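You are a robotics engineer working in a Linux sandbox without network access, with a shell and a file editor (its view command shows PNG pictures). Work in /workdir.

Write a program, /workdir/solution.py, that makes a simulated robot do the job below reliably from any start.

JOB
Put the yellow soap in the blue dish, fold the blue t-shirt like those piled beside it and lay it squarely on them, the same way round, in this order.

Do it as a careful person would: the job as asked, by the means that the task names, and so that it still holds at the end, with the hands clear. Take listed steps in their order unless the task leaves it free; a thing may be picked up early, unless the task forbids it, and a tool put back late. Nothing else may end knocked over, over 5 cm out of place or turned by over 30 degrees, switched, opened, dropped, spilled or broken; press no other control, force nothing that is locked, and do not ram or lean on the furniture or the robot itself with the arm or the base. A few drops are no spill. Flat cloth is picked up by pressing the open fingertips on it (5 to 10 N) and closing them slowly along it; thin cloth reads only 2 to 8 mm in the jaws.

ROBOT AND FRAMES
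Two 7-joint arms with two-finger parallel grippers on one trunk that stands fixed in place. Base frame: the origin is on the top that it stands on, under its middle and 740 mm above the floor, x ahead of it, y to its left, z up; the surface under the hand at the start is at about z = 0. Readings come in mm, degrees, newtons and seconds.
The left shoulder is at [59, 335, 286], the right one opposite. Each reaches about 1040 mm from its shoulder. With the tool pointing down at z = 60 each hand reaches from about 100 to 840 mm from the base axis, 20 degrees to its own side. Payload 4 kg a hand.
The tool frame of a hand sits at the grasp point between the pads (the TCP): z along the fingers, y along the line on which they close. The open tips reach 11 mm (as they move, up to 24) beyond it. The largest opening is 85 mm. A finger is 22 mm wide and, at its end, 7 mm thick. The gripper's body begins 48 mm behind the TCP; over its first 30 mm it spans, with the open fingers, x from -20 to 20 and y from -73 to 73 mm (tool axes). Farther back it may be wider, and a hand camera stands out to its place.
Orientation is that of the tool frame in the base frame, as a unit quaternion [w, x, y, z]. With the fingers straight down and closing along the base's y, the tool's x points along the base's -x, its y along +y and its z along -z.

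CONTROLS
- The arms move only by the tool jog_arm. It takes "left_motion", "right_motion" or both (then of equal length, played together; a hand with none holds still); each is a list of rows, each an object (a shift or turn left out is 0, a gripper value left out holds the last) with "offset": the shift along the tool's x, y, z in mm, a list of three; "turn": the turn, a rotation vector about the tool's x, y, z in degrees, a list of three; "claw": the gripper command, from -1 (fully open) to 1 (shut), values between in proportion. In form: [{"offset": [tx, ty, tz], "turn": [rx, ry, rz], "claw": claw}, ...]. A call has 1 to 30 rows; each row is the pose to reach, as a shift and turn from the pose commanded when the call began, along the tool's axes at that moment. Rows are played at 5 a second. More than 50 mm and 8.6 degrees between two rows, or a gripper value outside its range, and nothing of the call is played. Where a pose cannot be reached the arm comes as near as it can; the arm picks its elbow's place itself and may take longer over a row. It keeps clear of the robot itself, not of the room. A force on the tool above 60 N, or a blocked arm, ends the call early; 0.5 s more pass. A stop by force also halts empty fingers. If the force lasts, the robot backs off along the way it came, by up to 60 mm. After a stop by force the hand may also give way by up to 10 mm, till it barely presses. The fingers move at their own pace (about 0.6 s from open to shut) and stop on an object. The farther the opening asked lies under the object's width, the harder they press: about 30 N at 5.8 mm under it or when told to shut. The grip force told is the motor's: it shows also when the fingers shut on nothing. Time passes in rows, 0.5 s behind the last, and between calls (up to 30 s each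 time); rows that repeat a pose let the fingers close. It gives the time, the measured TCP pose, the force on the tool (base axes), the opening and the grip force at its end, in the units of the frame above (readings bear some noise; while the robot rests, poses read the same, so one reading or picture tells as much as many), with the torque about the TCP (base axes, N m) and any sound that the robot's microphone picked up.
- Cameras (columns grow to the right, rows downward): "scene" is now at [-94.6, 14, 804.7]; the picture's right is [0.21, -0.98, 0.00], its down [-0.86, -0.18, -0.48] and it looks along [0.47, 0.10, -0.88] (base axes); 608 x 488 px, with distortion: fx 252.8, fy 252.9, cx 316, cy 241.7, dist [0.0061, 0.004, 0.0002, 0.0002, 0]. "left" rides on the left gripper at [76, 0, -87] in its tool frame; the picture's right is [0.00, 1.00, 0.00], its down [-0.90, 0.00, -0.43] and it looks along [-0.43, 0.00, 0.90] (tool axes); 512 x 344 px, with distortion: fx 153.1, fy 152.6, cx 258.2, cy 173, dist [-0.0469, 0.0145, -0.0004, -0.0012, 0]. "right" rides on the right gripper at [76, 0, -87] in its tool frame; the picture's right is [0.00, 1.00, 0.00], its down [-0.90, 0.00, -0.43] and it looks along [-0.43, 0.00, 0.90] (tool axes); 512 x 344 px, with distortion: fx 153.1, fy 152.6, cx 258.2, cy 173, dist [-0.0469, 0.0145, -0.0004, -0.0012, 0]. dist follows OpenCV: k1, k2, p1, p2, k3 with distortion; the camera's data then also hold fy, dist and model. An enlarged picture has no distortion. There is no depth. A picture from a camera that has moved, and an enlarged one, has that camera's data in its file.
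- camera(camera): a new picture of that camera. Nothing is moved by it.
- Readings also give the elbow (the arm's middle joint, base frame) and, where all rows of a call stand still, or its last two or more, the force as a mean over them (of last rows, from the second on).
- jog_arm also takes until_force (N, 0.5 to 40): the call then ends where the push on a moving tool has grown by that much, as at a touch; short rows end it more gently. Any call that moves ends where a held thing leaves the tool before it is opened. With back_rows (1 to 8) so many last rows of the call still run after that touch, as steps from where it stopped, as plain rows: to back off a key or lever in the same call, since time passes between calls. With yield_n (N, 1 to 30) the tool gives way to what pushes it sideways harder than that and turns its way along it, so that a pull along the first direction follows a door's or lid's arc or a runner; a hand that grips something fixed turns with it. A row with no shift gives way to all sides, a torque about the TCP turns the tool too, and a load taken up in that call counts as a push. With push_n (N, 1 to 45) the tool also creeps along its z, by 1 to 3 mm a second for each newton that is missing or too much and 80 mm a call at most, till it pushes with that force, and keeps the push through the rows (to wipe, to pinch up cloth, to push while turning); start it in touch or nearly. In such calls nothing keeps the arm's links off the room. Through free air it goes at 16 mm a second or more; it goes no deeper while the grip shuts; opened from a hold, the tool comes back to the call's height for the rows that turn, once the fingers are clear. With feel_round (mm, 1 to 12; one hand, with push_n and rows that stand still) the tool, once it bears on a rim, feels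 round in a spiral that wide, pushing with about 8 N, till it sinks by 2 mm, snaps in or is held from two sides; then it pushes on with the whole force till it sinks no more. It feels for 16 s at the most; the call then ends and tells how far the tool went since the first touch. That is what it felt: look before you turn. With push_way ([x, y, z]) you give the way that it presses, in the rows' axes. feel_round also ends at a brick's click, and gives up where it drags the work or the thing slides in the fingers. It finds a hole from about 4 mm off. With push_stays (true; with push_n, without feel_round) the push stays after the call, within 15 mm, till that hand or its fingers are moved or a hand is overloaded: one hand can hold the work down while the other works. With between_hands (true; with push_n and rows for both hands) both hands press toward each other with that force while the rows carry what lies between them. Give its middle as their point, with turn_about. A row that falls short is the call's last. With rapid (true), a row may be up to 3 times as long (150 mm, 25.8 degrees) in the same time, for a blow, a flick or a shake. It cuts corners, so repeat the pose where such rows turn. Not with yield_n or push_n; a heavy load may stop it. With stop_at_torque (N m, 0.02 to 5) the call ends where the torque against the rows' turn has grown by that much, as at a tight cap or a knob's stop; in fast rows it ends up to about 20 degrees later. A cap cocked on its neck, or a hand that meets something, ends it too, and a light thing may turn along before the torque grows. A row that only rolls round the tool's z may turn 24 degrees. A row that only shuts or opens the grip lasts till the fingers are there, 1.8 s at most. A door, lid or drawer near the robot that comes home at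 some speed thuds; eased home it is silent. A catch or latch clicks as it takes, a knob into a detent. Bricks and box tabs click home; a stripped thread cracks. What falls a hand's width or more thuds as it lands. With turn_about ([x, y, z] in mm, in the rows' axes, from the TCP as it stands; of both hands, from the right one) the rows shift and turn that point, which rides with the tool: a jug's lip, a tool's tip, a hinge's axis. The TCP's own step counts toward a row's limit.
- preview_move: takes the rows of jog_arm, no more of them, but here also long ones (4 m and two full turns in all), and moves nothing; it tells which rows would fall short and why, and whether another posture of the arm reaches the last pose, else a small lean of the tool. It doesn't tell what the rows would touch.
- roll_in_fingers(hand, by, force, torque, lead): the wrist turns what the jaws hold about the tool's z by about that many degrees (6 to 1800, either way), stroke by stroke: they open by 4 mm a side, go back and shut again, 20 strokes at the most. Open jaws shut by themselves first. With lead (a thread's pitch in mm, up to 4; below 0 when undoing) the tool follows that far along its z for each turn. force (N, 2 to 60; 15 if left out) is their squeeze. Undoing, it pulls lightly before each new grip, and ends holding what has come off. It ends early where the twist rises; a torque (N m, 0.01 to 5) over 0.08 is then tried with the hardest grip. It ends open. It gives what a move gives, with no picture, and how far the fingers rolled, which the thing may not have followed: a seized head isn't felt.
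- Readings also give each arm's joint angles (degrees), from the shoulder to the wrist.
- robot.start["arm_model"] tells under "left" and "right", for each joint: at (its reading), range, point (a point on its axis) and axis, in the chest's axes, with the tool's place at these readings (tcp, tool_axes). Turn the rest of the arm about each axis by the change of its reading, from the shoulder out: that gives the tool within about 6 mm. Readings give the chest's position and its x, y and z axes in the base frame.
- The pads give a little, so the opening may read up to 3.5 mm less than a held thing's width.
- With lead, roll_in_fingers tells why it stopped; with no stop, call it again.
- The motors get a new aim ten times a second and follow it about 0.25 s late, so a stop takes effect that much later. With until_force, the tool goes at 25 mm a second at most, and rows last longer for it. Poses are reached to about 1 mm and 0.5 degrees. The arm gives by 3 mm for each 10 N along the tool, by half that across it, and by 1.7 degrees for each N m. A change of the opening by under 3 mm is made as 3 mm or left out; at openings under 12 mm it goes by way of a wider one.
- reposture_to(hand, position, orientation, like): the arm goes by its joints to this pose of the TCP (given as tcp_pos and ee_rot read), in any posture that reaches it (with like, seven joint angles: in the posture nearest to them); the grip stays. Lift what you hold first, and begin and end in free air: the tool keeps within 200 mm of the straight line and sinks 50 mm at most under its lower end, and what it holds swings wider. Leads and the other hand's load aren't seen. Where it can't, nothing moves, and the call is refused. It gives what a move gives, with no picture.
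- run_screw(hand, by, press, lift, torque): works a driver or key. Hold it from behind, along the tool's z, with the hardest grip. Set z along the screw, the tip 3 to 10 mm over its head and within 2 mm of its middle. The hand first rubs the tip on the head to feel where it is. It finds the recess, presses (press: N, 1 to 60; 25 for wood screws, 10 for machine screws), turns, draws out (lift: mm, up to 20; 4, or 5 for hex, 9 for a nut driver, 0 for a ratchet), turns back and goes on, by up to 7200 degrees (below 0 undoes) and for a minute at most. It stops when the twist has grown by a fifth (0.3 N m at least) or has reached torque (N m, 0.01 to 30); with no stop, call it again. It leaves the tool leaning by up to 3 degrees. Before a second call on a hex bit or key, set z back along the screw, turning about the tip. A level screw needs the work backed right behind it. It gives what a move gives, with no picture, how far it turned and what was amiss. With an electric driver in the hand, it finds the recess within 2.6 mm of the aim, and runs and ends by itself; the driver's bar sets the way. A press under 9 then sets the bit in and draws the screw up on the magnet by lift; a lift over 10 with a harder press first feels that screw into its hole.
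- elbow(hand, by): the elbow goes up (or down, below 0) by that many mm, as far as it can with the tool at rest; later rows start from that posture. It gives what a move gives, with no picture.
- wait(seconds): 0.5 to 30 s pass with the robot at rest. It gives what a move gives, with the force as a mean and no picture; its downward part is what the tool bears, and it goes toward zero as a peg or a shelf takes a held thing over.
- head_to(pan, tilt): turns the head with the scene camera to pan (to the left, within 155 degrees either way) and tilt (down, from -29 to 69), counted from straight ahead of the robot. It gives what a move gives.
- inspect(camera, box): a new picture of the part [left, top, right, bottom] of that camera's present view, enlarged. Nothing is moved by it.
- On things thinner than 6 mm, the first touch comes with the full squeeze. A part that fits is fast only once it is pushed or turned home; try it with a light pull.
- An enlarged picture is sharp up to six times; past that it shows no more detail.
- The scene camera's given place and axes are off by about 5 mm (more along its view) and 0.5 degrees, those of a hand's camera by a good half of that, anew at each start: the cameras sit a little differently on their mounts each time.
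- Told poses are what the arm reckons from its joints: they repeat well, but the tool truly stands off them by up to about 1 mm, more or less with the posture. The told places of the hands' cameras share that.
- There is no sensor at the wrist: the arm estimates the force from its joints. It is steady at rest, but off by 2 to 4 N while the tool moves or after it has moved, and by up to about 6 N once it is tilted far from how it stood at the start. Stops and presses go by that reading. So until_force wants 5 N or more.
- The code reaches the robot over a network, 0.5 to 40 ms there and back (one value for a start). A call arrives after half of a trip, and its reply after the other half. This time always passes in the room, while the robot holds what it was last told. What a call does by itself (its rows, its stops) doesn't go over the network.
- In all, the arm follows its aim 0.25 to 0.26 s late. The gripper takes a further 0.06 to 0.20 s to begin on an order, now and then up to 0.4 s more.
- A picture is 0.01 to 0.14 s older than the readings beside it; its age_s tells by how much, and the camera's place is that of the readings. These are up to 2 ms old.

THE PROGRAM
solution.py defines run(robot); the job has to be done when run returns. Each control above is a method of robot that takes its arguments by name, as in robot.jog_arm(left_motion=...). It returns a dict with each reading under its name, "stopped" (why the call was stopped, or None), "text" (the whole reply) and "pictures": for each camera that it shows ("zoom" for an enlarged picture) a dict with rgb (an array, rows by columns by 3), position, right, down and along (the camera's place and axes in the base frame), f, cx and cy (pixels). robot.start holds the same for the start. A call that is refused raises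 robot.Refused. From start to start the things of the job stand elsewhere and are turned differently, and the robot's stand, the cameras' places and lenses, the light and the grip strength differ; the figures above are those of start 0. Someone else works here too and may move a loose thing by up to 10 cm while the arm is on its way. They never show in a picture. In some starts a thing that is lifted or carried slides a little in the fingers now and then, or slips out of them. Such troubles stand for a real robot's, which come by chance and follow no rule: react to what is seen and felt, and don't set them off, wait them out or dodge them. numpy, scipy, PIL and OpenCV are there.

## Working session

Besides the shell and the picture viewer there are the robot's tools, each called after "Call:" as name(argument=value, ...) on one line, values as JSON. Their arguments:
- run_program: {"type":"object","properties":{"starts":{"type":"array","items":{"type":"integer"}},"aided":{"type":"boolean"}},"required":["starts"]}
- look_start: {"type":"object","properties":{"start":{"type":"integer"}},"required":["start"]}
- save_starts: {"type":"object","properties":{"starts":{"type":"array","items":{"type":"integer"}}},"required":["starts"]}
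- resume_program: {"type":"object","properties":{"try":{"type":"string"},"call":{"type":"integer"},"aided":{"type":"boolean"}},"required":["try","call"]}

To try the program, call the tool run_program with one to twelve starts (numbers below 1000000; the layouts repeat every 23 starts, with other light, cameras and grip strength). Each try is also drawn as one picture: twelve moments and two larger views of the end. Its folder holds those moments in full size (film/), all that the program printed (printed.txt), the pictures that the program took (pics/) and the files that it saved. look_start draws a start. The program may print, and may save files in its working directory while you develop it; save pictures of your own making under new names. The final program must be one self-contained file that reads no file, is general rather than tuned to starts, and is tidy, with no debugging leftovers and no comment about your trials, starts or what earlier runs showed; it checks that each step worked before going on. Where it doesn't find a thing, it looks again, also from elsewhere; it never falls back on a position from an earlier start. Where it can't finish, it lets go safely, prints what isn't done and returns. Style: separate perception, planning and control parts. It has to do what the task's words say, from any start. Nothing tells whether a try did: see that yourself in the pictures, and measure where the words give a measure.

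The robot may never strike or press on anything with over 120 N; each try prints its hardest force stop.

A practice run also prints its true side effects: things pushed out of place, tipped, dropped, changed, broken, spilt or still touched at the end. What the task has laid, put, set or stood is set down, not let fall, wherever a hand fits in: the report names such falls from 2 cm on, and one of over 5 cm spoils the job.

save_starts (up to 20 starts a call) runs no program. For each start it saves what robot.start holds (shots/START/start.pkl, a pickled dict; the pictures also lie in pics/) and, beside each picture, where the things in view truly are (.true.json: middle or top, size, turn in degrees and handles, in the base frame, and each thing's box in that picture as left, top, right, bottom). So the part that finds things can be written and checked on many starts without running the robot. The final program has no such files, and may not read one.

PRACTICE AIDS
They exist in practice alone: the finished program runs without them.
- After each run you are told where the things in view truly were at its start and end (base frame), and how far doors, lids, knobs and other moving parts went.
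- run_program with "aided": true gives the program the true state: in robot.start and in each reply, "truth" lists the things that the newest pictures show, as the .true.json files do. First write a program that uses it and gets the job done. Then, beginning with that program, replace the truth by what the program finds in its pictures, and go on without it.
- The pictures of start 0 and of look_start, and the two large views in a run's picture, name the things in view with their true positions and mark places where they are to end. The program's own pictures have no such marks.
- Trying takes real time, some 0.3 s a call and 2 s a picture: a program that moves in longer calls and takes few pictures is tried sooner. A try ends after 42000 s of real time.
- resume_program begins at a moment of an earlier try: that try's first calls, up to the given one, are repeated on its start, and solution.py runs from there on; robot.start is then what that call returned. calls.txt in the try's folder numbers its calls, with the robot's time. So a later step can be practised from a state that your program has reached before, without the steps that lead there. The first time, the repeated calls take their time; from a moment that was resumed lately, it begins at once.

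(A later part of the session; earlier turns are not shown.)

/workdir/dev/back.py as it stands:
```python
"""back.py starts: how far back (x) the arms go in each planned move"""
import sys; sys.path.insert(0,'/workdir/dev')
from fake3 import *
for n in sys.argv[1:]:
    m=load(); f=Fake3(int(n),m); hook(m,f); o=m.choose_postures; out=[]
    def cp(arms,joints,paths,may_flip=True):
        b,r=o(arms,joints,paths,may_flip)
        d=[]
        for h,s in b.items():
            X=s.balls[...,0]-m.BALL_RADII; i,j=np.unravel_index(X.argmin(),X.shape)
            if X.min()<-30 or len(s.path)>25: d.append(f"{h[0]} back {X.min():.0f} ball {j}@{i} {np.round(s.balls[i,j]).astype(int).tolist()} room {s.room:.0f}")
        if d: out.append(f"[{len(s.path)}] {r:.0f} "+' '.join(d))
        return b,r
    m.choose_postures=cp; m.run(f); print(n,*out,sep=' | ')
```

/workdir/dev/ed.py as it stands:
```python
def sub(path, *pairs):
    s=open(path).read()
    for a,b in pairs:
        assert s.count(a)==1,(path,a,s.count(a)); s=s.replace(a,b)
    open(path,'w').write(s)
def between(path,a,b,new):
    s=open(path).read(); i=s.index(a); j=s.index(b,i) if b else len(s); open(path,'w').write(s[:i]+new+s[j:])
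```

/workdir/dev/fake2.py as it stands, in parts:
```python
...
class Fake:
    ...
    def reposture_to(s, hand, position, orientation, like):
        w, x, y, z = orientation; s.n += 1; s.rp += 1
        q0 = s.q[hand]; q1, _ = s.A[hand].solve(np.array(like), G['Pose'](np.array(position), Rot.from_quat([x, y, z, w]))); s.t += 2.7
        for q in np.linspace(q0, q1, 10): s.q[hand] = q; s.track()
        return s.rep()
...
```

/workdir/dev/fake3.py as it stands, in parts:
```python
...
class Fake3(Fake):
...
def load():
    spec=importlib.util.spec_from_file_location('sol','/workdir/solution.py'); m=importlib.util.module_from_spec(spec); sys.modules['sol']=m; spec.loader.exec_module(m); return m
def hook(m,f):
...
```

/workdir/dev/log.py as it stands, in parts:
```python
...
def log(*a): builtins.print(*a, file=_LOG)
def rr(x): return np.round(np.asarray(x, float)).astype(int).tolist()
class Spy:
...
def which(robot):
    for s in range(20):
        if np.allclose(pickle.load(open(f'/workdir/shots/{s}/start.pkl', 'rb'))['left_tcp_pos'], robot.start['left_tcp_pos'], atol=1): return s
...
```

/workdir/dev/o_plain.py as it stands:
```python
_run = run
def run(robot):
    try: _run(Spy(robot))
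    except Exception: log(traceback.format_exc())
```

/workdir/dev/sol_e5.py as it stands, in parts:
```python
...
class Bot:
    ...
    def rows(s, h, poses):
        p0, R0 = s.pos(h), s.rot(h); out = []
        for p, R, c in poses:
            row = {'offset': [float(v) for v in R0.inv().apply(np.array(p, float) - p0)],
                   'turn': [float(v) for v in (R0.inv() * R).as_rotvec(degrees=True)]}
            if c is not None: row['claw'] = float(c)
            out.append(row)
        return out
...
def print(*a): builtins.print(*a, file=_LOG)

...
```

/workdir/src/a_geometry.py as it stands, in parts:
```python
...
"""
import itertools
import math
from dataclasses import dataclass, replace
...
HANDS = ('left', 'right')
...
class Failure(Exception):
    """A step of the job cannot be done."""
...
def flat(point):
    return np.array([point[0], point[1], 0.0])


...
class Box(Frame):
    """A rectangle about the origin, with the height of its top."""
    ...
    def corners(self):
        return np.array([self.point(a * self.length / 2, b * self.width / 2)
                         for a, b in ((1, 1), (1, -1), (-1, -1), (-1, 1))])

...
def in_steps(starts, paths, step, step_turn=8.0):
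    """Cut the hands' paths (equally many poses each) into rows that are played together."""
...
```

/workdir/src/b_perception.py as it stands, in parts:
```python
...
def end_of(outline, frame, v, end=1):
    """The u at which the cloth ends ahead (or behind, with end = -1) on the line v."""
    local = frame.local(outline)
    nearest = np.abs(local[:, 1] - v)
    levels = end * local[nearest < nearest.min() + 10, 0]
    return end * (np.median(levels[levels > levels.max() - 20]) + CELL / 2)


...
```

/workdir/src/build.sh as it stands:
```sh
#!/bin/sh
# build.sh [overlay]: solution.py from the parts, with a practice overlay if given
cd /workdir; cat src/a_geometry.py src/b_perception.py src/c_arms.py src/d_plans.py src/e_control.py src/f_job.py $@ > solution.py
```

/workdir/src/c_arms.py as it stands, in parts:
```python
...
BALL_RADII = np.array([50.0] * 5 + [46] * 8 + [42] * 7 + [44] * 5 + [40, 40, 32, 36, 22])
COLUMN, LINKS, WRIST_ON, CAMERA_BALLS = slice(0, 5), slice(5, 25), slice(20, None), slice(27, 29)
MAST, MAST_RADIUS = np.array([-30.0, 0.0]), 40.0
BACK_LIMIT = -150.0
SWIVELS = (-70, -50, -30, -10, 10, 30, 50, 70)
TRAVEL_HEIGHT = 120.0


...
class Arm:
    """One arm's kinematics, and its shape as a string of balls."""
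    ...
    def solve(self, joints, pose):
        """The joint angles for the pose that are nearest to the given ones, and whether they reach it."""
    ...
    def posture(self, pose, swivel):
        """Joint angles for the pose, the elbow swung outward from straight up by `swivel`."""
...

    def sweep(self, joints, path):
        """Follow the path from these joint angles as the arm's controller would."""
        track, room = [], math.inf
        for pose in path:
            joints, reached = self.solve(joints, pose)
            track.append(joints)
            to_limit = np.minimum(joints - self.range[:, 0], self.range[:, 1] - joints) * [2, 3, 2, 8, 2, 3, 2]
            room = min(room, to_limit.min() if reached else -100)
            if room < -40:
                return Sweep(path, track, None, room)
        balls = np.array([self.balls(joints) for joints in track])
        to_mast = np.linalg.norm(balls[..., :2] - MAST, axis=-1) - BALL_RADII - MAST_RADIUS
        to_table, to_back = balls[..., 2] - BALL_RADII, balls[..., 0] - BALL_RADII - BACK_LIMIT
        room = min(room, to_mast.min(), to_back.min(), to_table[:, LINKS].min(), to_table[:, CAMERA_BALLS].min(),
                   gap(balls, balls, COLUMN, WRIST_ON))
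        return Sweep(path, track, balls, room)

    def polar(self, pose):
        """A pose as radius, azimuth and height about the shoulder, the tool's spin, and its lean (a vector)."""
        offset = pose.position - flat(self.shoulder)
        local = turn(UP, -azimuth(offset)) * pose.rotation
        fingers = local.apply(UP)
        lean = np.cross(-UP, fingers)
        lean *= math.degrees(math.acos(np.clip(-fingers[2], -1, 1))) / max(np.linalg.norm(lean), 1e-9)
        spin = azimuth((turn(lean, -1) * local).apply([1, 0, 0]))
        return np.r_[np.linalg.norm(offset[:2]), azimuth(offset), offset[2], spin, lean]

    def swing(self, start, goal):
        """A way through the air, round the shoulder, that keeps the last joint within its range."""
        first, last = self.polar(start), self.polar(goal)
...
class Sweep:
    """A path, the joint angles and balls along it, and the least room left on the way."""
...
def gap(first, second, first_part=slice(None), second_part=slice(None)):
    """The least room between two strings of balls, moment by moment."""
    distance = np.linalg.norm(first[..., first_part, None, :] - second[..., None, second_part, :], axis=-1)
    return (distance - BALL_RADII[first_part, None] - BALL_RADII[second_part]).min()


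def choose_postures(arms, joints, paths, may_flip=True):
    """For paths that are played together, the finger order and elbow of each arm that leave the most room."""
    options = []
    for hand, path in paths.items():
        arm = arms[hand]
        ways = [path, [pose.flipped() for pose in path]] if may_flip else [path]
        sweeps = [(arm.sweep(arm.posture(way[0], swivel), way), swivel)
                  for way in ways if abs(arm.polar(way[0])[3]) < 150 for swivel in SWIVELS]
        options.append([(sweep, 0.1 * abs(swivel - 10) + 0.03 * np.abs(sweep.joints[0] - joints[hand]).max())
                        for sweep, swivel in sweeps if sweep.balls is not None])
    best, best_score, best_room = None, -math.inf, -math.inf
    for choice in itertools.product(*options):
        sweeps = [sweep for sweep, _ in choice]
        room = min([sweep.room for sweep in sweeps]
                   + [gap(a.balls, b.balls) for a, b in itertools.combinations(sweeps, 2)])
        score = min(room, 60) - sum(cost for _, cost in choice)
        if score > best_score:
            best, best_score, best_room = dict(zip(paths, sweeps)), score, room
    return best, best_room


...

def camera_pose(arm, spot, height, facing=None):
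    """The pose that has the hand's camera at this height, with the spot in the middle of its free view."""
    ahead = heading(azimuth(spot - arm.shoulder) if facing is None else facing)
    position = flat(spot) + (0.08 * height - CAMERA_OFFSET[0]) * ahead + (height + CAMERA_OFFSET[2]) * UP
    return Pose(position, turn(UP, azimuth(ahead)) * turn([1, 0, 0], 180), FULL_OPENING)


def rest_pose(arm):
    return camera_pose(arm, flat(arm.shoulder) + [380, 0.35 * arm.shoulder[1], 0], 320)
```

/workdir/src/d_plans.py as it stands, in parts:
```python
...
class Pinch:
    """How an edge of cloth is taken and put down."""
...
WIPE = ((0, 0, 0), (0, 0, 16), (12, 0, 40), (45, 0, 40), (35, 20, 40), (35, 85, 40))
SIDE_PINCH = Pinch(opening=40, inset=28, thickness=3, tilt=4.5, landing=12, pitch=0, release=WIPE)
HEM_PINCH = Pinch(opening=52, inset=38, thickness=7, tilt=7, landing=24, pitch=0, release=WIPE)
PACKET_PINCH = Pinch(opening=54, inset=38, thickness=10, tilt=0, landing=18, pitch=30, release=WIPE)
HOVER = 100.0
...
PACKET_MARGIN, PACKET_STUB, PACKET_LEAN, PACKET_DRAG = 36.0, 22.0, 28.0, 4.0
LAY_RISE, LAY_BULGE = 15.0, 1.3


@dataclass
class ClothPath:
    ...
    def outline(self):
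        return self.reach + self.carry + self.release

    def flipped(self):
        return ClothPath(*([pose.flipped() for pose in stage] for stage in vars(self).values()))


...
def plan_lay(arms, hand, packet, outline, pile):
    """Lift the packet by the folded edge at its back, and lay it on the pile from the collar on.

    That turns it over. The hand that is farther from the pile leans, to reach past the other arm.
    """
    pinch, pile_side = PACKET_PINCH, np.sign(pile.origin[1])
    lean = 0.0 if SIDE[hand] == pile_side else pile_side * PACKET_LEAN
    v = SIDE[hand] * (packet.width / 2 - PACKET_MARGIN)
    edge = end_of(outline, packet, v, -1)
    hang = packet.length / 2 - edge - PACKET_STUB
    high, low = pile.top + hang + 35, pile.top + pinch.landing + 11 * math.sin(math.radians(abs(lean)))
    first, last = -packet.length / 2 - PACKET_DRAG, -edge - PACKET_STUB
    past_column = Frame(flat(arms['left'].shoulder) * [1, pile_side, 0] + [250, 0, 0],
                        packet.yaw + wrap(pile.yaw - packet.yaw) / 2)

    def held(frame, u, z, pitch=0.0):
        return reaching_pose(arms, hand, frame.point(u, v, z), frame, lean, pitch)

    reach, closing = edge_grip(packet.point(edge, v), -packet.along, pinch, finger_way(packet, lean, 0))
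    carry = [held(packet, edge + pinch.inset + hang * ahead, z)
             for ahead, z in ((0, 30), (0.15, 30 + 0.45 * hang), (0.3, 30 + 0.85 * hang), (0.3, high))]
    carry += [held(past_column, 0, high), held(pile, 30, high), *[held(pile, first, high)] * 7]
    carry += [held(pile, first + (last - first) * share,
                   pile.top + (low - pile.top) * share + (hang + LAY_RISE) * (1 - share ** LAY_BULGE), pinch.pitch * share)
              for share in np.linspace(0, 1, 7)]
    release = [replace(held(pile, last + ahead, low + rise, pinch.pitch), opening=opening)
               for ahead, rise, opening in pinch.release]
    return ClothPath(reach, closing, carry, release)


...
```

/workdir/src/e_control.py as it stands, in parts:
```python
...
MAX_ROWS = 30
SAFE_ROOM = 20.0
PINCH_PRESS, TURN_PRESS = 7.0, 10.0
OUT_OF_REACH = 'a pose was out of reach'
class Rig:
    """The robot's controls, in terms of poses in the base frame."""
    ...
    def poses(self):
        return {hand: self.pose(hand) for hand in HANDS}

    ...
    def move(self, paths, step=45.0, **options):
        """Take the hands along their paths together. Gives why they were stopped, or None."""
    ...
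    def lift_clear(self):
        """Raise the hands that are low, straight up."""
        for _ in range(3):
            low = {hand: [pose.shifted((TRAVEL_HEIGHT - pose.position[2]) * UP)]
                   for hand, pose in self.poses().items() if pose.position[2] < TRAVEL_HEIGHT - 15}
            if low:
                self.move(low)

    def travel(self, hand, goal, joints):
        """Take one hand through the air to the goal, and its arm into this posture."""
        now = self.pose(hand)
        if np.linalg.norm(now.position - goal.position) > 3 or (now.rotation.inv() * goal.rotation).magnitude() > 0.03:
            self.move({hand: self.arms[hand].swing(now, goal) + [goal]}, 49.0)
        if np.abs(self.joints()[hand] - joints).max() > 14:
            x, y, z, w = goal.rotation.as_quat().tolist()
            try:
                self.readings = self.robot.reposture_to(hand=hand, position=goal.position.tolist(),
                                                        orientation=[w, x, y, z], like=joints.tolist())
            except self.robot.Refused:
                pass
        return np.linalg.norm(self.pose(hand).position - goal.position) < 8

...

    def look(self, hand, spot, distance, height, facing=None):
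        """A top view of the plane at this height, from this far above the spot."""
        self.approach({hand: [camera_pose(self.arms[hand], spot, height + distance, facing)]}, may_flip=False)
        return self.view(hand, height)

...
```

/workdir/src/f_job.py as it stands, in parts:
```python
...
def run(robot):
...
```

View /workdir/dev/m.png

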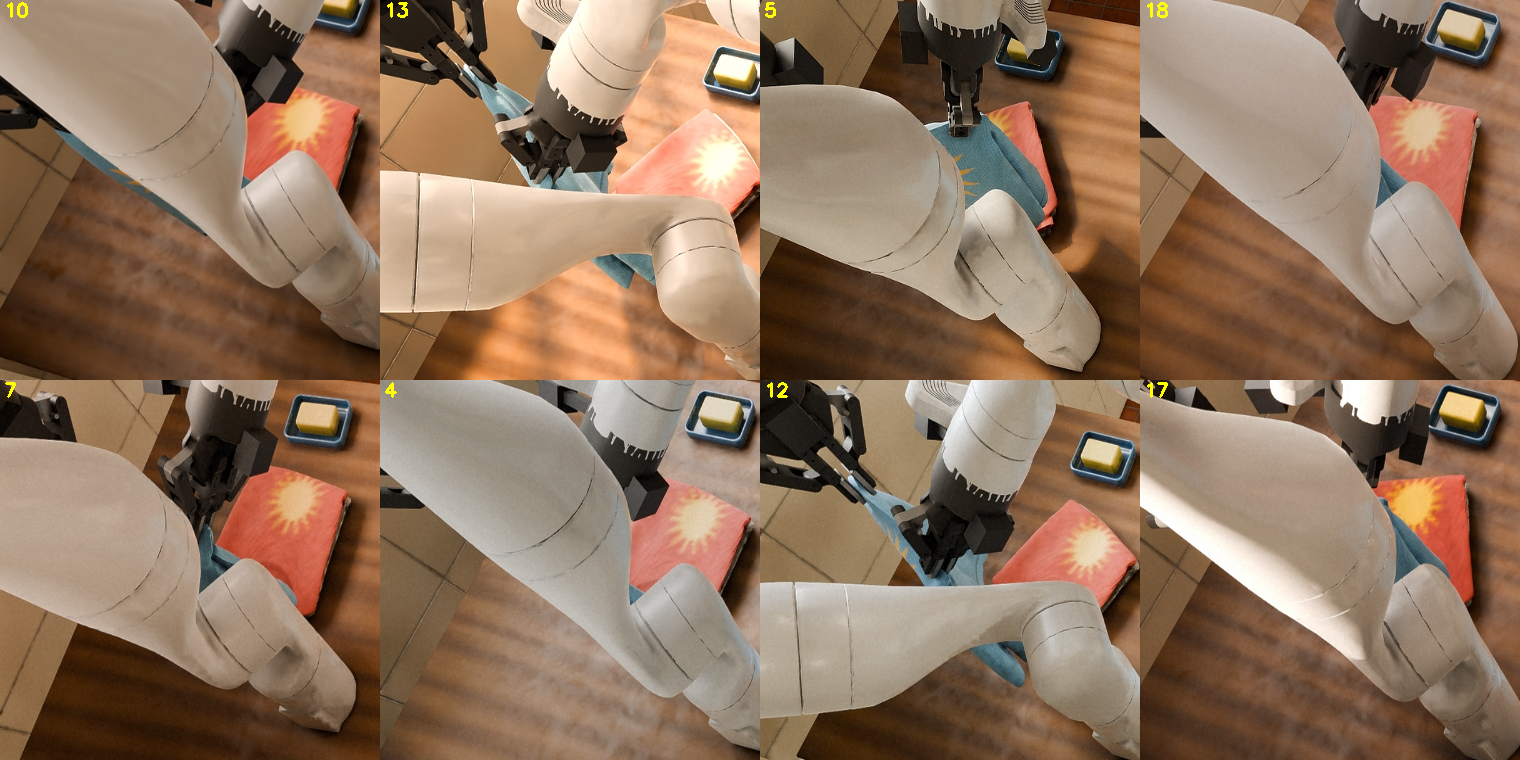

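```bash
cd /workdir; python - <<'EOF'
import sys; sys.path.insert(0,'dev')
from ed import *
between('src/c_arms.py','    def sweep(self, joints, path):','    def polar(self, pose):','''    def sweep(self, joints, path):
        """Follow the path from these joint angles as the arm's controller would. Gives None where it cannot."""
        track, room = [], math.inf
        for pose in path:
            joints, reached = self.solve(joints, pose)
            track.append(joints)
            to_limit = np.minimum(joints - self.range[:, 0], self.range[:, 1] - joints) * LIMIT_WEIGHTS
            room = min(room, to_limit.min())
            if room < -40 or not reached:
                return None
        balls = np.array([self.balls(joints) for joints in track])
        return Sweep(path, track, balls, min(room, room_around(balls)))

    def trip(self, joints, pose, goal):
        """The way to the start of the goal's sweep. The posture is changed on arrival, or first if that is safer."""
        path = self.swing(pose, goal.path[0])
        trips = []
        for known, order in ((joints, 1), (goal.joints[0], -1)):
            if sweep := self.sweep(known, path[::order]):
                track = sweep.joints[::order]
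                changes = np.vstack([np.linspace(joints, track[0], 5), np.linspace(track[-1], goal.joints[0], 5)])
                balls = np.concatenate([sweep.balls, [self.balls(between) for between in changes]])
                trips.append(Sweep(path, track, balls, min(sweep.room, room_around(balls))))
                if trips[-1].room > SAFE_ROOM:
                    break
        blind = Sweep(path, [joints], np.array([self.balls(joints), goal.balls[0]]), -math.inf)
        return max(trips, key=lambda trip: trip.room, default=blind)

''')
between('src/c_arms.py','def choose_postures(','def camera_pose(','''def room_around(balls):
    """The least room that an arm leaves to the table, the wall behind it, the head's mast and its own column."""
    to_mast = np.linalg.norm(balls[..., :2] - MAST, axis=-1) - BALL_RADII - MAST_RADIUS
    to_table, to_wall = balls[..., 2] - BALL_RADII, balls[..., 0] - BALL_RADII - BACK_LIMIT
    return min(to_mast.min(), to_wall.min(), to_table[:, LINKS].min(), to_table[:, CAMERA_BALLS].min(),
               gap(balls, balls, COLUMN, WRIST_ON))


def choose_postures(arms, joints, paths, may_flip=True):
    """For paths that are played together, the finger order and elbow of each arm that leave the most room."""
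    options = []
    for hand, path in in_steps({hand: path[0] for hand, path in paths.items()}, paths, 60.0, 12.0).items():
        arm = arms[hand]
        ways = [path, [pose.flipped() for pose in path]] if may_flip else [path]
        options.append([(sweep, 0.1 * abs(swivel - 10) + 0.03 * np.abs(sweep.joints[0] - joints[hand]).max())
                        for way in ways if abs(arm.polar(way[0])[3]) < 150
                        for swivel in SWIVELS if (sweep := arm.sweep(arm.posture(way[0], swivel), way))])
    best, best_score, best_room = None, -math.inf, -math.inf
    for (first, first_cost), (second, second_cost) in itertools.product(*options):
        room = min(first.room, second.room, gap(first.balls, second.balls))
        score = min(room, 60) - first_cost - second_cost
        if score > best_score:
            best, best_score, best_room = dict(zip(paths, (first, second))), score, room
    return best, best_room


def choose_trips(arms, joints, poses, sweeps):
    """The arms' ways to the starts of their sweeps, in the better order, and the room left between the arms."""
    trips = {hand: arms[hand].trip(joints[hand], poses[hand], sweeps[hand]) for hand in HANDS}
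    rooms = {(first, second): min(gap(trips[first].balls, arms[second].balls(joints[second])),
                                  gap(trips[second].balls, sweeps[first].balls[0]))
             for first, second in itertools.permutations(HANDS)}
    order = max(rooms, key=rooms.get)
    return {hand: trips[hand] for hand in order}, min(rooms[order], *(trip.room + SAFE_ROOM for trip in trips.values()))


''')
sub('src/c_arms.py',("TRAVEL_HEIGHT = 120.0\n","LIMIT_WEIGHTS = np.array([2, 3, 2, 8, 2, 3, 2])\nTRAVEL_HEIGHT, SAFE_ROOM = 120.0, 20.0\n"))
sub('src/e_control.py',("SAFE_ROOM = 20.0\n","POSTURE_TOLERANCE = 7.0\n"))
between('src/e_control.py','    def travel(self, hand, goal, joints):','    def look(self, hand,','''    def take_posture(self, hand, pose, joints):
        if np.abs(self.joints()[hand] - joints).max() > POSTURE_TOLERANCE:
            x, y, z, w = pose.rotation.as_quat().tolist()
            with contextlib.suppress(self.robot.Refused):
                self.readings = self.robot.reposture_to(hand=hand, position=pose.position.tolist(),
                                                        orientation=[w, x, y, z], like=joints.tolist())

    def travel(self, hand, trip, sweep):
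        """Take one hand through the air to the start of its sweep. Tells whether it got there."""
        now, goal = self.pose(hand), sweep.path[0]
        if np.linalg.norm(now.position - goal.position) > 3 or now.angle_to(goal) > 2:
            self.take_posture(hand, trip.path[0], trip.joints[0])
            self.move({hand: trip.path + [goal]}, 49.0)
        self.take_posture(hand, goal, sweep.joints[0])
        return np.linalg.norm(self.pose(hand).position - goal.position) < 8

    def approach(self, paths, may_flip=True):
        """Bring the hands to the starts of their paths, a hand without one to rest. Tells which are flipped."""
        count = len(next(iter(paths.values())))
        paths = {hand: paths.get(hand) or [rest_pose(self.arms[hand])] * count for hand in HANDS}
        self.lift_clear()
        sweeps, room = choose_postures(self.arms, self.joints(), paths, may_flip)
        if room < -10:
            raise Failure('the arms cannot reach there')
        for attempt in range(3):
            trips, way = choose_trips(self.arms, self.joints(), self.poses(), sweeps)
            if attempt or way < min(SAFE_ROOM, room - 5):
                self.withdraw()
                trips, _ = choose_trips(self.arms, self.joints(), self.poses(), sweeps)
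            if all(self.travel(hand, trip, sweeps[hand]) for hand, trip in trips.items()):
                return {hand: sweeps[hand].path[0].angle_to(paths[hand][0]) > 90 for hand in HANDS}
        raise Failure('the arms found no way there')

    def withdraw(self):
        """Take both hands to their places of rest."""
        self.lift_clear()
        paths = {hand: [rest_pose(self.arms[hand])] for hand in HANDS}
        sweeps, _ = choose_postures(self.arms, self.joints(), paths, may_flip=False)
        for hand, trip in choose_trips(self.arms, self.joints(), self.poses(), sweeps)[0].items():
            self.travel(hand, trip, sweeps[hand])

''')
sub('src/a_geometry.py',("import itertools\n","import contextlib\nimport itertools\n"),
("    def flipped(self):\n",'''    def angle_to(self, other):
        return math.degrees((self.rotation.inv() * other.rotation).magnitude())

    def flipped(self):
'''))
sub('src/d_plans.py',
("""    edge = end_of(outline, packet, v, -1)
    hang = packet.length / 2 - edge - PACKET_STUB
""","""    edge, hang = end_of(outline, packet, v, -1), packet.length - PACKET_STUB
"""),
("-packet.length / 2 - PACKET_DRAG, -edge - PACKET_STUB","-packet.length / 2 - PACKET_DRAG, packet.length / 2 - PACKET_STUB"),
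("PACKET_PINCH = Pinch(opening=54, inset=38, thickness=10, tilt=0, landing=18, pitch=30, release=WIPE)",
 "PACKET_PINCH = Pinch(opening=54, inset=38, thickness=10, tilt=0, landing=18, pitch=30, release=SLIP_OUT)"),
("SIDE_PINCH = Pinch(","SLIP_OUT = ((0, 0, 0), (0, 0, 16), (12, 3, 40), (20, 10, 40), (45, 12, 40), (38, 30, 40), (38, 85, 40))\nSIDE_PINCH = Pinch("))
EOF
src/build.sh dev/log.py dev/o_plain.py; cd /tmp/f; python /workdir/dev/fake3.py $(seq 0 19) 2>&1 | cut -c1-330 | sed -E "s/\[[0-9, ]*\]//; s/'call [0-9]+ gap 1[89][0-9] limit -?1', //g; s/ limit / l/g"
```

```text
0 time 294  calls 96 repostures 30 cpu 7 back (-60, 93) wide (727, 89) low (219, 85) ['call 63 gap 16 l2']
1 time 285  calls 94 repostures 28 cpu 8 back (-50, 2) wide (755, 87) low (219, 83) ['call 61 gap 16 l2']
2 time 282  calls 94 repostures 28 cpu 7 back (-112, 6) wide (750, 86) low (219, 83) ['call 61 gap 16 l2']
3 time 282  calls 94 repostures 28 cpu 7 back (-115, 6) wide (752, 86) low (219, 83) ['call 61 gap 16 l2']
4 time 283  calls 94 repostures 28 cpu 7 back (-50, 2) wide (737, 86) low (219, 83) ['call 61 gap 16 l2']
5 time 292  calls 96 repostures 30 cpu 8 back (-130, 6) wide (812, 89) low (219, 85) ['call 63 gap 15 l2']
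6 time 282  calls 94 repostures 28 cpu 8 back (-43, 1) wide (724, 86) low (219, 83) ['call 61 gap 15 l2']
7 time 276  calls 93 repostures 28 cpu 7 back (-95, 7) wide (696, 42) low (219, 83) ['call 63 gap 79 l3']
8 time 286  calls 94 repostures 28 cpu 7 back (-121, 6) wide (724, 87) low (219, 83) ['call 61 gap 15 l2']
9 time 283  calls 94 repostures 28 cpu 7 back (-50, 2) wide (705, 86) low (219, 83) ['call 61 gap 16 l2']
10 time 287  calls 94 repostures 28 cpu 7 back (-52, 91) wide (719, 91) low (219, 83) ['call 61 gap 16 l2']
11 time 284  calls 94 repostures 28 cpu 7 back (-38, 1) wide (729, 87) low (219, 83) ['call 61 gap 15 l2']
12 time 283  calls 94 repostures 28 cpu 6 back (-50, 2) wide (761, 86) low (219, 83) ['call 61 gap 16 l2']
13 time 284  calls 94 repostures 28 cpu 7 back (-31, 4) wide (784, 86) low (219, 83) ['call 61 gap 16 l2']
14 time 293  calls 96 repostures 30 cpu 7 back (-52, 93) wide (752, 89) low (219, 85) ['call 63 gap 15 l2']
15 time 286  calls 95 repostures 29 cpu 7 back (-103, 6) wide (776, 87) low (219, 84) ['call 62 gap 16 l2']
16 time 285  calls 94 repostures 28 cpu 7 back (-52, 91) wide (714, 86) low (219, 83) ['call 61 gap 16 l2']
17 time 287  calls 94 repostures 28 cpu 7 back (-48, 91) wide (785, 87) low (219, 83) ['call 61 gap 15 l2']
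18 time 285  calls 94 repostures 28 cpu 7 back (-50, 2) wide (760, 87) low (219, 83) ['call 61 gap 15 l2']
19 time 294  calls 96 repostures 30 cpu 7 back (-129, 6) wide (741, 89) low (219, 85) ['call 63 gap 15 l2']
```

```bash
cd /workdir; cat > dev/swv.py <<'EOF'
"""swv.py starts: lay path, left arm: wall room and gap to the chosen right arm, by swivel"""
import sys; sys.path.insert(0,'/workdir/dev')
from fake3 import *
for n in sys.argv[1:]:
    m=load(); f=Fake3(int(n),m); hook(m,f); o=m.choose_postures
    def cp(arms,joints,paths,may_flip=True):
        b,r=o(arms,joints,paths,may_flip)
        if len(paths['left'])>25:
            A=arms['left']; s=b['left']; out=[]
            for sw in range(-50,75,10):
                q=A.posture(s.path[0],sw); t=A.sweep(q,s.path)
                out.append(f"{'*' if np.abs(q-s.joints[0]).max()<1 else ''}{sw}:"+(f"{(t.balls[...,0]-m.BALL_RADII).min():.0f}/{m.gap(t.balls,b['right'].balls):.0f}/{t.room:.0f}" if t else '-'))
            print(n,round(r),*out)
        return b,r
    m.choose_postures=cp; m.run(f)
EOF
cd /tmp/f; python /workdir/dev/swv.py 0 2 3 5 6 7 10 12 13 14 15 19 | grep -v ^Not
```

```text
0 30 -50:9/24/25 -40:8/24/9 -30:-271/23/-121 -20:-268/23/-118 -10:-199/23/-49 0:-70/27/80 *10:-25/30/54 20:-12/32/16 30:-271/34/-121 40:-256/34/-106 50:-223/32/-73 60:- 70:-
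2 40 -50:5/39/44 -40:13/37/53 -30:-180/45/-30 -20:-159/47/-9 -10:-27/-38/94 0:-20/17/94 *10:-14/40/54 20:-6/49/15 30:-183/54/-33 40:-168/43/-24 50:-133/34/-34 60:- 70:-
3 38 *-50:1/38/44 -40:13/34/53 -30:-169/45/-19 -20:-141/51/9 -10:-21/-42/94 0:-15/7/94 10:-10/31/54 20:-6/47/15 30:-170/52/-20 40:-150/39/-24 50:-112/30/-34 60:- 70:-
5 54 -50:9/38/36 -40:2/41/17 -30:-4/41/11 -20:-248/51/-98 -10:-185/53/-35 0:-125/54/25 *10:-41/58/54 20:-23/54/15 30:-246/58/-96 40:-247/58/-97 50:-225/59/-75 60:- 70:-
6 42 -50:14/36/44 -40:13/37/54 -30:-182/38/-32 -20:-162/40/-12 -10:-27/-32/93 0:-20/29/94 *10:-14/42/54 20:-6/45/16 30:-184/47/-34 40:-165/42/-23 50:-128/35/-34 60:- 70:-
7 33 -50:14/22/44 -40:11/23/32 -30:-205/28/-55 -20:-201/28/-51 -10:-159/29/-9 0:-68/32/82 *10:-19/33/54 20:-8/34/15 30:-206/37/-56 40:-182/37/-32 50:-144/37/-34 60:- 70:-
10 34 -50:14/27/35 -40:9/27/17 -30:-257/28/-107 -20:-252/28/-102 -10:-146/28/4 0:-41/31/94 *10:-23/34/54 20:-11/36/16 30:-257/39/-107 40:-242/37/-92 50:-208/32/-58 60:- 70:-
12 37 *-50:5/37/44 -40:13/32/49 -30:-186/44/-36 -20:-163/50/-13 -10:-21/-43/94 0:-15/6/94 10:-10/31/54 20:-6/44/16 30:-187/50/-37 40:-164/36/-24 50:-125/26/-34 60:- 70:-
13 38 *-50:-17/38/44 -40:8/34/49 -30:-159/53/-9 -20:-126/48/24 -10:-15/-53/94 0:-10/-8/94 10:-6/25/54 20:-18/45/16 30:-160/59/-10 40:-137/40/-24 50:-99/24/-38 60:- 70:-
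14 32 -50:14/20/26 -40:5/21/9 -30:-267/25/-117 -20:-264/25/-114 -10:-203/26/-53 0:-106/29/44 *10:-31/32/54 20:-17/32/16 30:-266/34/-116 40:-256/35/-106 50:-227/35/-77 60:- 70:-
15 44 *-50:-15/45/44 -40:11/39/50 -30:-165/55/-15 -20:-135/58/15 -10:-23/-49/94 0:-16/3/94 10:-11/32/54 20:-12/51/15 30:-167/61/-17 40:-151/48/-24 50:-116/38/-34 60:- 70:-
19 34 -50:9/21/20 -40:6/23/26 -30:-239/34/-89 -20:-232/34/-82 -10:-54/15/4 0:-58/34/63 *10:-31/34/46 20:-16/34/38 30:-236/43/-86 40:-234/43/-84 50:-206/43/-56 60:- 70:-
```

```bash
cd /workdir; python - <<'EOF'
import sys; sys.path.insert(0,'dev')
from ed import *
sub('src/d_plans.py',("+ [250, 0, 0],","+ [PAST_COLUMN, 0, 0],"),("held(pile, 30, high)","held(pile, OVER_PILE, high)"),("LAY_RISE, LAY_BULGE = 15.0, 1.3\n","LAY_RISE, LAY_BULGE = 15.0, 1.3\nPAST_COLUMN, OVER_PILE = 250.0, 30.0\n"))
EOF
src/build.sh dev/log.py dev/o_plain.py; cat > dev/swv.py <<'EOF'
"""swv.py: lay path, left arm: wall room / gap to the chosen right arm / own room, by swivel"""
import sys; sys.path.insert(0,'/workdir/dev')
from fake3 import *
m=load(); G2=vars(m)
def table(n,sws=range(-30,45,10),verbose=False):
    f=Fake3(n,m); arms={h:m.Arm(f.start,h) for h in m.HANDS}; pile=f.pile; pile.top=41
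    packet=m.Box(np.array([435.,100,0]),-5,238,210,20); outline=np.concatenate([np.linspace(a,b,100) for a,b in zip(packet.corners(),np.roll(packet.corners(),1,0))])[:,:2]
    paths={h:m.plan_lay(arms,h,packet,outline,pile).outline() for h in m.HANDS}
    J={h:arms[h].posture(m.rest_pose(arms[h]),10) for h in m.HANDS}
    b,r=m.choose_postures(arms,J,paths); A=arms['left']; s=b['left']; out=[]
    for sw in sws:
        q=A.posture(s.path[0],sw); t=A.sweep(q,s.path)
        out.append(f"{'*' if np.abs(q-s.joints[0]).max()<1 else ''}{sw}:"+(f"{(t.balls[...,0]-m.BALL_RADII).min():.0f}/{m.gap(t.balls,b['right'].balls):.0f}/{t.room:.0f}" if t else '-'))
    print(n,round(r),*out)
    return arms,b
if __name__=='__main__':
  for a in sys.argv[1:]:
    exec(a,G2); print(a)
    for n in (0,5,7,10,13,14): table(n)
EOF
cd /tmp/f; python /workdir/dev/swv.py "PAST_COLUMN=250;OVER_PILE=30" "PAST_COLUMN=400;OVER_PILE=30" "PAST_COLUMN=400;OVER_PILE=130" "PAST_COLUMN=450;OVER_PILE=90"
```

```text
PAST_COLUMN=250;OVER_PILE=30
0 32 -30:-273/26/-123 -20:-272/26/-122 -10:-219/26/-69 0:-91/29/59 *10:-27/32/64 20:-15/35/26 30:-273/36/-123 40:-259/35/-109
5 50 -30:-5/38/9 -20:-247/50/-97 -10:-194/51/-44 0:-136/53/14 *10:-45/55/64 20:-25/51/26 30:-244/57/-94 40:-246/57/-96
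7 35 -30:-210/32/-60 -20:-207/32/-57 -10:-180/32/-30 0:-84/33/66 *10:-27/35/64 20:-11/35/26 30:-210/41/-60 40:-187/41/-37
10 37 -30:-259/34/-109 -20:-256/34/-106 -10:-177/34/-27 0:-59/34/91 *10:-25/37/65 20:-14/39/26 30:-259/44/-109 40:-245/39/-95
13 34 -30:-165/49/-15 -20:-140/48/10 -10:-18/-56/94 0:-14/-15/94 10:-10/19/64 20:-11/40/26 30:-166/49/-16 40:-143/47/-13
14 33 -30:-267/28/-117 -20:-266/28/-116 -10:-217/29/-67 0:-122/31/28 *10:-33/33/43 20:-19/33/27 30:-266/37/-116 40:-258/37/-108
PAST_COLUMN=400;OVER_PILE=30
0 33 -30:-207/26/-57 -20:-182/26/-32 -10:-150/27/-0 0:-56/30/94 *10:-3/33/64 20:-4/36/26 30:-249/36/-99 40:-273/36/-123
5 50 -30:8/2/56 -20:-186/51/-36 -10:-183/52/-33 0:-104/54/46 *10:-25/53/64 20:-3/48/26 30:-181/55/-31 40:-245/57/-95
7 35 -30:-184/32/-34 -20:-168/33/-18 -10:-133/34/17 0:-64/34/86 *10:-13/35/64 20:-9/35/26 30:-203/41/-53 40:-204/41/-54
10 38 -30:-160/34/-10 -20:-153/34/-3 -10:-111/22/39 0:-34/35/94 *10:1/38/65 20:-10/40/26 30:-237/44/-87 40:-259/42/-109
13 29 -30:8/-52/94 -20:8/-46/94 -10:8/-31/94 0:6/-1/94 *10:5/29/64 20:-75/49/26 30:-161/49/-11 40:-161/49/-13
14 33 -30:-193/29/-43 -20:-194/29/-44 -10:-177/30/-27 0:-87/32/63 *10:-14/33/36 20:-3/33/16 30:-230/37/-80 40:-267/37/-117
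PAST_COLUMN=400;OVER_PILE=130
0 34 -30:-184/26/-34 -20:-174/26/-24 -10:-132/27/18 0:-48/30/94 *10:0/34/64 20:-10/35/26 30:-239/36/-89 40:-273/36/-123
5 50 -30:8/1/57 -20:-187/51/-37 -10:-176/52/-26 0:-96/54/54 *10:-19/53/64 20:-10/46/26 30:-175/55/-25 40:-240/57/-90
7 35 -30:-183/32/-33 -20:-166/33/-16 -10:-129/34/21 0:-61/34/89 *10:-11/35/64 20:-15/34/26 30:-201/41/-51 40:-206/41/-56
10 38 -30:-156/34/-6 -20:-141/34/9 -10:-95/29/55 0:-30/35/94 *10:3/38/65 20:-17/40/26 30:-228/44/-78 40:-259/43/-109
13 30 -30:8/-51/94 -20:8/-44/94 -10:7/-29/94 0:6/1/94 *10:5/30/64 20:-79/49/26 30:-161/49/-11 40:-162/49/-13
14 33 -30:-192/29/-42 -20:-195/29/-45 -10:-165/30/-15 0:-78/32/60 *10:-8/33/34 20:-9/32/12 30:-217/37/-67 40:-266/37/-116
PAST_COLUMN=450;OVER_PILE=90
0 34 -30:-184/26/-34 -20:-173/26/-23 -10:-129/28/21 0:-46/30/94 *10:2/34/64 20:-13/35/26 30:-238/36/-88 40:-273/36/-123
5 50 -30:-23/6/48 -20:-191/51/-41 -10:-173/52/-23 0:-92/54/58 *10:-16/53/64 20:-12/46/26 30:-173/55/-23 40:-238/56/-88
7 35 -30:-179/32/-29 -20:-165/33/-15 -10:-126/34/24 0:-58/34/92 *10:-8/35/64 20:-18/34/26 30:-199/41/-49 40:-207/41/-57
10 38 -30:-155/34/-5 -20:-137/6/13 -10:-91/30/59 0:-28/35/94 *10:4/38/65 20:-20/40/26 30:-227/44/-77 40:-259/43/-109
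13 32 -30:8/-50/89 -20:8/-43/94 -10:7/-27/94 0:6/3/94 *10:5/32/64 20:-85/49/26 30:-160/49/-10 40:-163/49/-13
14 33 -30:-197/29/-47 -20:-196/29/-46 -10:-160/30/-10 0:-75/32/59 *10:-6/33/34 20:-10/32/12 30:-218/37/-68 40:-266/37/-116
```

```bash
cd /workdir; cat > dev/o_air.py <<'EOF'
def run(robot):
    try: _air(Spy(robot))
    except Exception: log(traceback.format_exc())
def _air(robot):
    rig = Rig(robot); arms = rig.arms; k = which(robot)
    t = [t for t in json.load(open(f'/workdir/shots/{k}/pics/000_scene.true.json'))['things'] + json.load(open(f'/workdir/shots/{k}/pics/000_left.true.json'))['things'] if t['name'] == 'folded red t-shirt'][0]
    pile = Box(flat(t['centre']), t['yaw'] - 90, 233, 210, 41)
    packet = Box(np.array([435., 100, 0]), -5, 238, 210, 20); outline = np.concatenate([np.linspace(a, b, 100) for a, b in zip(packet.corners(), np.roll(packet.corners(), 1, 0))])[:, :2]
    A = arms['left']
    for sw, up in ((10, 0), (0, 0), (20, 0), (10, 1), (30, 1)):
        paths = {h: plan_lay(arms, h, packet, outline, pile) for h in HANDS}
        fl = rig.approach({h: p.outline() for h, p in paths.items()}); paths = {h: p.flipped() if fl[h] else p for h, p in paths.items()}
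        globals()['POSTURE_TOLERANCE'] = 1.5; rig.take_posture('left', paths['left'].reach[0], A.posture(paths['left'].reach[0], sw)); globals()['POSTURE_TOLERANCE'] = 7
        C = {h: [replace(p, opening=None) for p in paths[h].carry] for h in HANDS}
        for a, b in ((1, 5), (5, 6), (6, 13), (13, 20)):
            part = {h: C[h][a:b] for h in HANDS}; J = rig.joints(); rows = in_steps(rig.poses(), part, 35.0)
            S = {h: arms[h].sweep(J[h], rows[h]) for h in HANDS}
            st = rig.move(part, 35.0)
            log('AIR', sw, up, b, *[f"{h[0]} real {rr(rig.joints()[h])} {rr(rig.readings[h + '_elbow'])} diff {S[h] and rr(rig.joints()[h] - S[h].joints[-1])}" for h in HANDS], st or '')
            if st: break
            if up and b == 6:
                rig.readings = robot.elbow(hand='left', by=200); log('AIR elbow', rr(rig.joints()['left']), rr(rig.readings['left_elbow']), rr(rig.pose('left').position - C['left'][5].position), rig.readings['text'][:150].replace('\n', ' '))
        rig.withdraw()
import json
EOF
src/build.sh dev/log.py dev/o_air.py; cd /tmp/f; python /workdir/dev/fake3.py 14 | cut -c1-200; grep -A12 Traceback log.txt | head -20; grep -c AIR log.txt
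```

```text
14 time 243 [] calls 73 repostures 23 cpu 10 back (-267, 67) wide (745, 67) low (243, 8) []
22
```

Call:
run_program(starts=[5,10,13,14], aided=true)

```text
start 5: the program ran to its end; ended at 241 s after 71 calls; force stops 0; side effects: none; picture: runs/018_start5/film.png
truly, at the start (base frame, mm): yellow soap middle [496.0, 413.0, 15.0], turned 75.0 degrees; stain soap dish top [495.0, 570.0, 4.0], turned 90.0 degrees; blue t-shirt middle [301.0, 69.0, 2.0], its own corners (two of the hem, then the upper outer ends) [[547.0, 270.0, 2.0], [573.0, -94.0, 3.0], [194.0, -213.0, 3.0], [155.0, 334.0, 3.0]], the middle of its top edge [78.0, 54.0, 2.0], 100% lying open; folded red t-shirt middle [248.0, 542.0, 31.0], turned 122.0 degrees; blue dish middle [495.0, 570.0, 11.0], turned 90.0 degrees; folded white t-shirt middle [246.0, 550.0, 10.0], turned 119.0 degrees
truly, at the end (base frame, mm): yellow soap middle [496.0, 413.0, 15.0], turned 75.0 degrees; stain soap dish top [495.0, 570.0, 4.0], turned 90.0 degrees; blue t-shirt middle [301.0, 69.0, 2.0], its own corners (two of the hem, then the upper outer ends) [[547.0, 270.0, 2.0], [573.0, -94.0, 3.0], [194.0, -213.0, 3.0], [155.0, 334.0, 3.0]], the middle of its top edge [78.0, 54.0, 2.0], 100% lying open; folded red t-shirt middle [248.0, 542.0, 31.0], turned 122.0 degrees; blue dish middle [495.0, 570.0, 11.0], turned 90.0 degrees; folded white t-shirt middle [246.0, 550.0, 10.0], turned 119.0 degrees

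start 10: the program ran to its end; ended at 265 s after 70 calls; force stops 0; side effects: none; picture: runs/018_start10/film.png
truly, at the start (base frame, mm): yellow soap middle [436.0, 415.0, 15.0], turned 83.0 degrees; stain soap dish top [495.0, 570.0, 4.0], turned 90.0 degrees; blue t-shirt middle [301.0, 69.0, 2.0], its own corners (two of the hem, then the upper outer ends) [[547.0, 270.0, 2.0], [573.0, -94.0, 3.0], [194.0, -213.0, 3.0], [155.0, 334.0, 3.0]], the middle of its top edge [78.0, 54.0, 2.0], 100% lying open; blue dish middle [495.0, 570.0, 11.0], turned 90.0 degrees; folded red t-shirt middle [210.0, 531.0, 31.0], turned 91.0 degrees; folded white t-shirt middle [212.0, 539.0, 10.0], turned 88.0 degrees
truly, at the end (base frame, mm): yellow soap middle [436.0, 415.0, 15.0], turned 83.0 degrees; stain soap dish top [495.0, 570.0, 4.0], turned 90.0 degrees; blue t-shirt middle [301.0, 69.0, 2.0], its own corners (two of the hem, then the upper outer ends) [[547.0, 270.0, 2.0], [573.0, -94.0, 3.0], [194.0, -213.0, 3.0], [155.0, 334.0, 3.0]], the middle of its top edge [78.0, 54.0, 2.0], 100% lying open; blue dish middle [495.0, 570.0, 11.0], turned 90.0 degrees; folded red t-shirt middle [210.0, 531.0, 31.0], turned 91.0 degrees; folded white t-shirt middle [212.0, 539.0, 10.0], turned 88.0 degrees

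start 13: the program ran to its end; ended at 296 s after 76 calls; force stops 0; side effects: none; picture: runs/018_start13/film.png
truly, at the start (base frame, mm): yellow soap middle [497.0, 340.0, 15.0], turned 123.0 degrees; stain soap dish top [495.0, 570.0, 4.0], turned 90.0 degrees; blue t-shirt middle [301.0, 69.0, 2.0], its own corners (two of the hem, then the upper outer ends) [[547.0, 270.0, 2.0], [573.0, -94.0, 3.0], [194.0, -213.0, 3.0], [155.0, 334.0, 3.0]], the middle of its top edge [78.0, 54.0, 2.0], 100% lying open; blue dish middle [495.0, 570.0, 11.0], turned 90.0 degrees; folded red t-shirt middle [252.0, 561.0, 31.0], turned 60.0 degrees; folded white t-shirt middle [258.0, 563.0, 10.0], turned 57.0 degrees
truly, at the end (base frame, mm): yellow soap middle [497.0, 340.0, 15.0], turned 123.0 degrees; stain soap dish top [495.0, 570.0, 4.0], turned 90.0 degrees; blue t-shirt middle [301.0, 69.0, 2.0], its own corners (two of the hem, then the upper outer ends) [[547.0, 270.0, 2.0], [573.0, -94.0, 3.0], [194.0, -213.0, 3.0], [155.0, 334.0, 3.0]], the middle of its top edge [78.0, 54.0, 2.0], 100% lying open; folded red t-shirt middle [252.0, 561.0, 31.0], turned 60.0 degrees; blue dish middle [495.0, 570.0, 11.0], turned 90.0 degrees; folded white t-shirt middle [258.0, 563.0, 10.0], turned 57.0 degrees

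start 14: the program ran to its end; ended at 262 s after 76 calls; force stops 0; side effects: none; picture: runs/018_start14/film.png
truly, at the start (base frame, mm): yellow soap middle [470.0, 434.0, 15.0], turned 75.0 degrees; stain soap dish top [495.0, 570.0, 4.0], turned 90.0 degrees; blue t-shirt middle [301.0, 69.0, 2.0], its own corners (two of the hem, then the upper outer ends) [[547.0, 269.0, 2.0], [573.0, -94.0, 3.0], [193.0, -213.0, 3.0], [155.0, 334.0, 3.0]], the middle of its top edge [78.0, 54.0, 2.0], 100% lying open; blue dish middle [495.0, 570.0, 11.0], turned 90.0 degrees; folded red t-shirt middle [220.0, 522.0, 31.0], turned 105.0 degrees; folded white t-shirt middle [217.0, 524.0, 10.0], turned 102.0 degrees
truly, at the end (base frame, mm): yellow soap middle [470.0, 434.0, 15.0], turned 75.0 degrees; stain soap dish top [495.0, 570.0, 4.0], turned 90.0 degrees; blue t-shirt middle [301.0, 69.0, 2.0], its own corners (two of the hem, then the upper outer ends) [[547.0, 269.0, 2.0], [573.0, -94.0, 3.0], [193.0, -213.0, 3.0], [155.0, 334.0, 3.0]], the middle of its top edge [78.0, 54.0, 2.0], 100% lying open; folded red t-shirt middle [220.0, 522.0, 31.0], turned 105.0 degrees; blue dish middle [495.0, 570.0, 11.0], turned 90.0 degrees; folded white t-shirt middle [217.0, 524.0, 10.0], turned 102.0 degrees
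```

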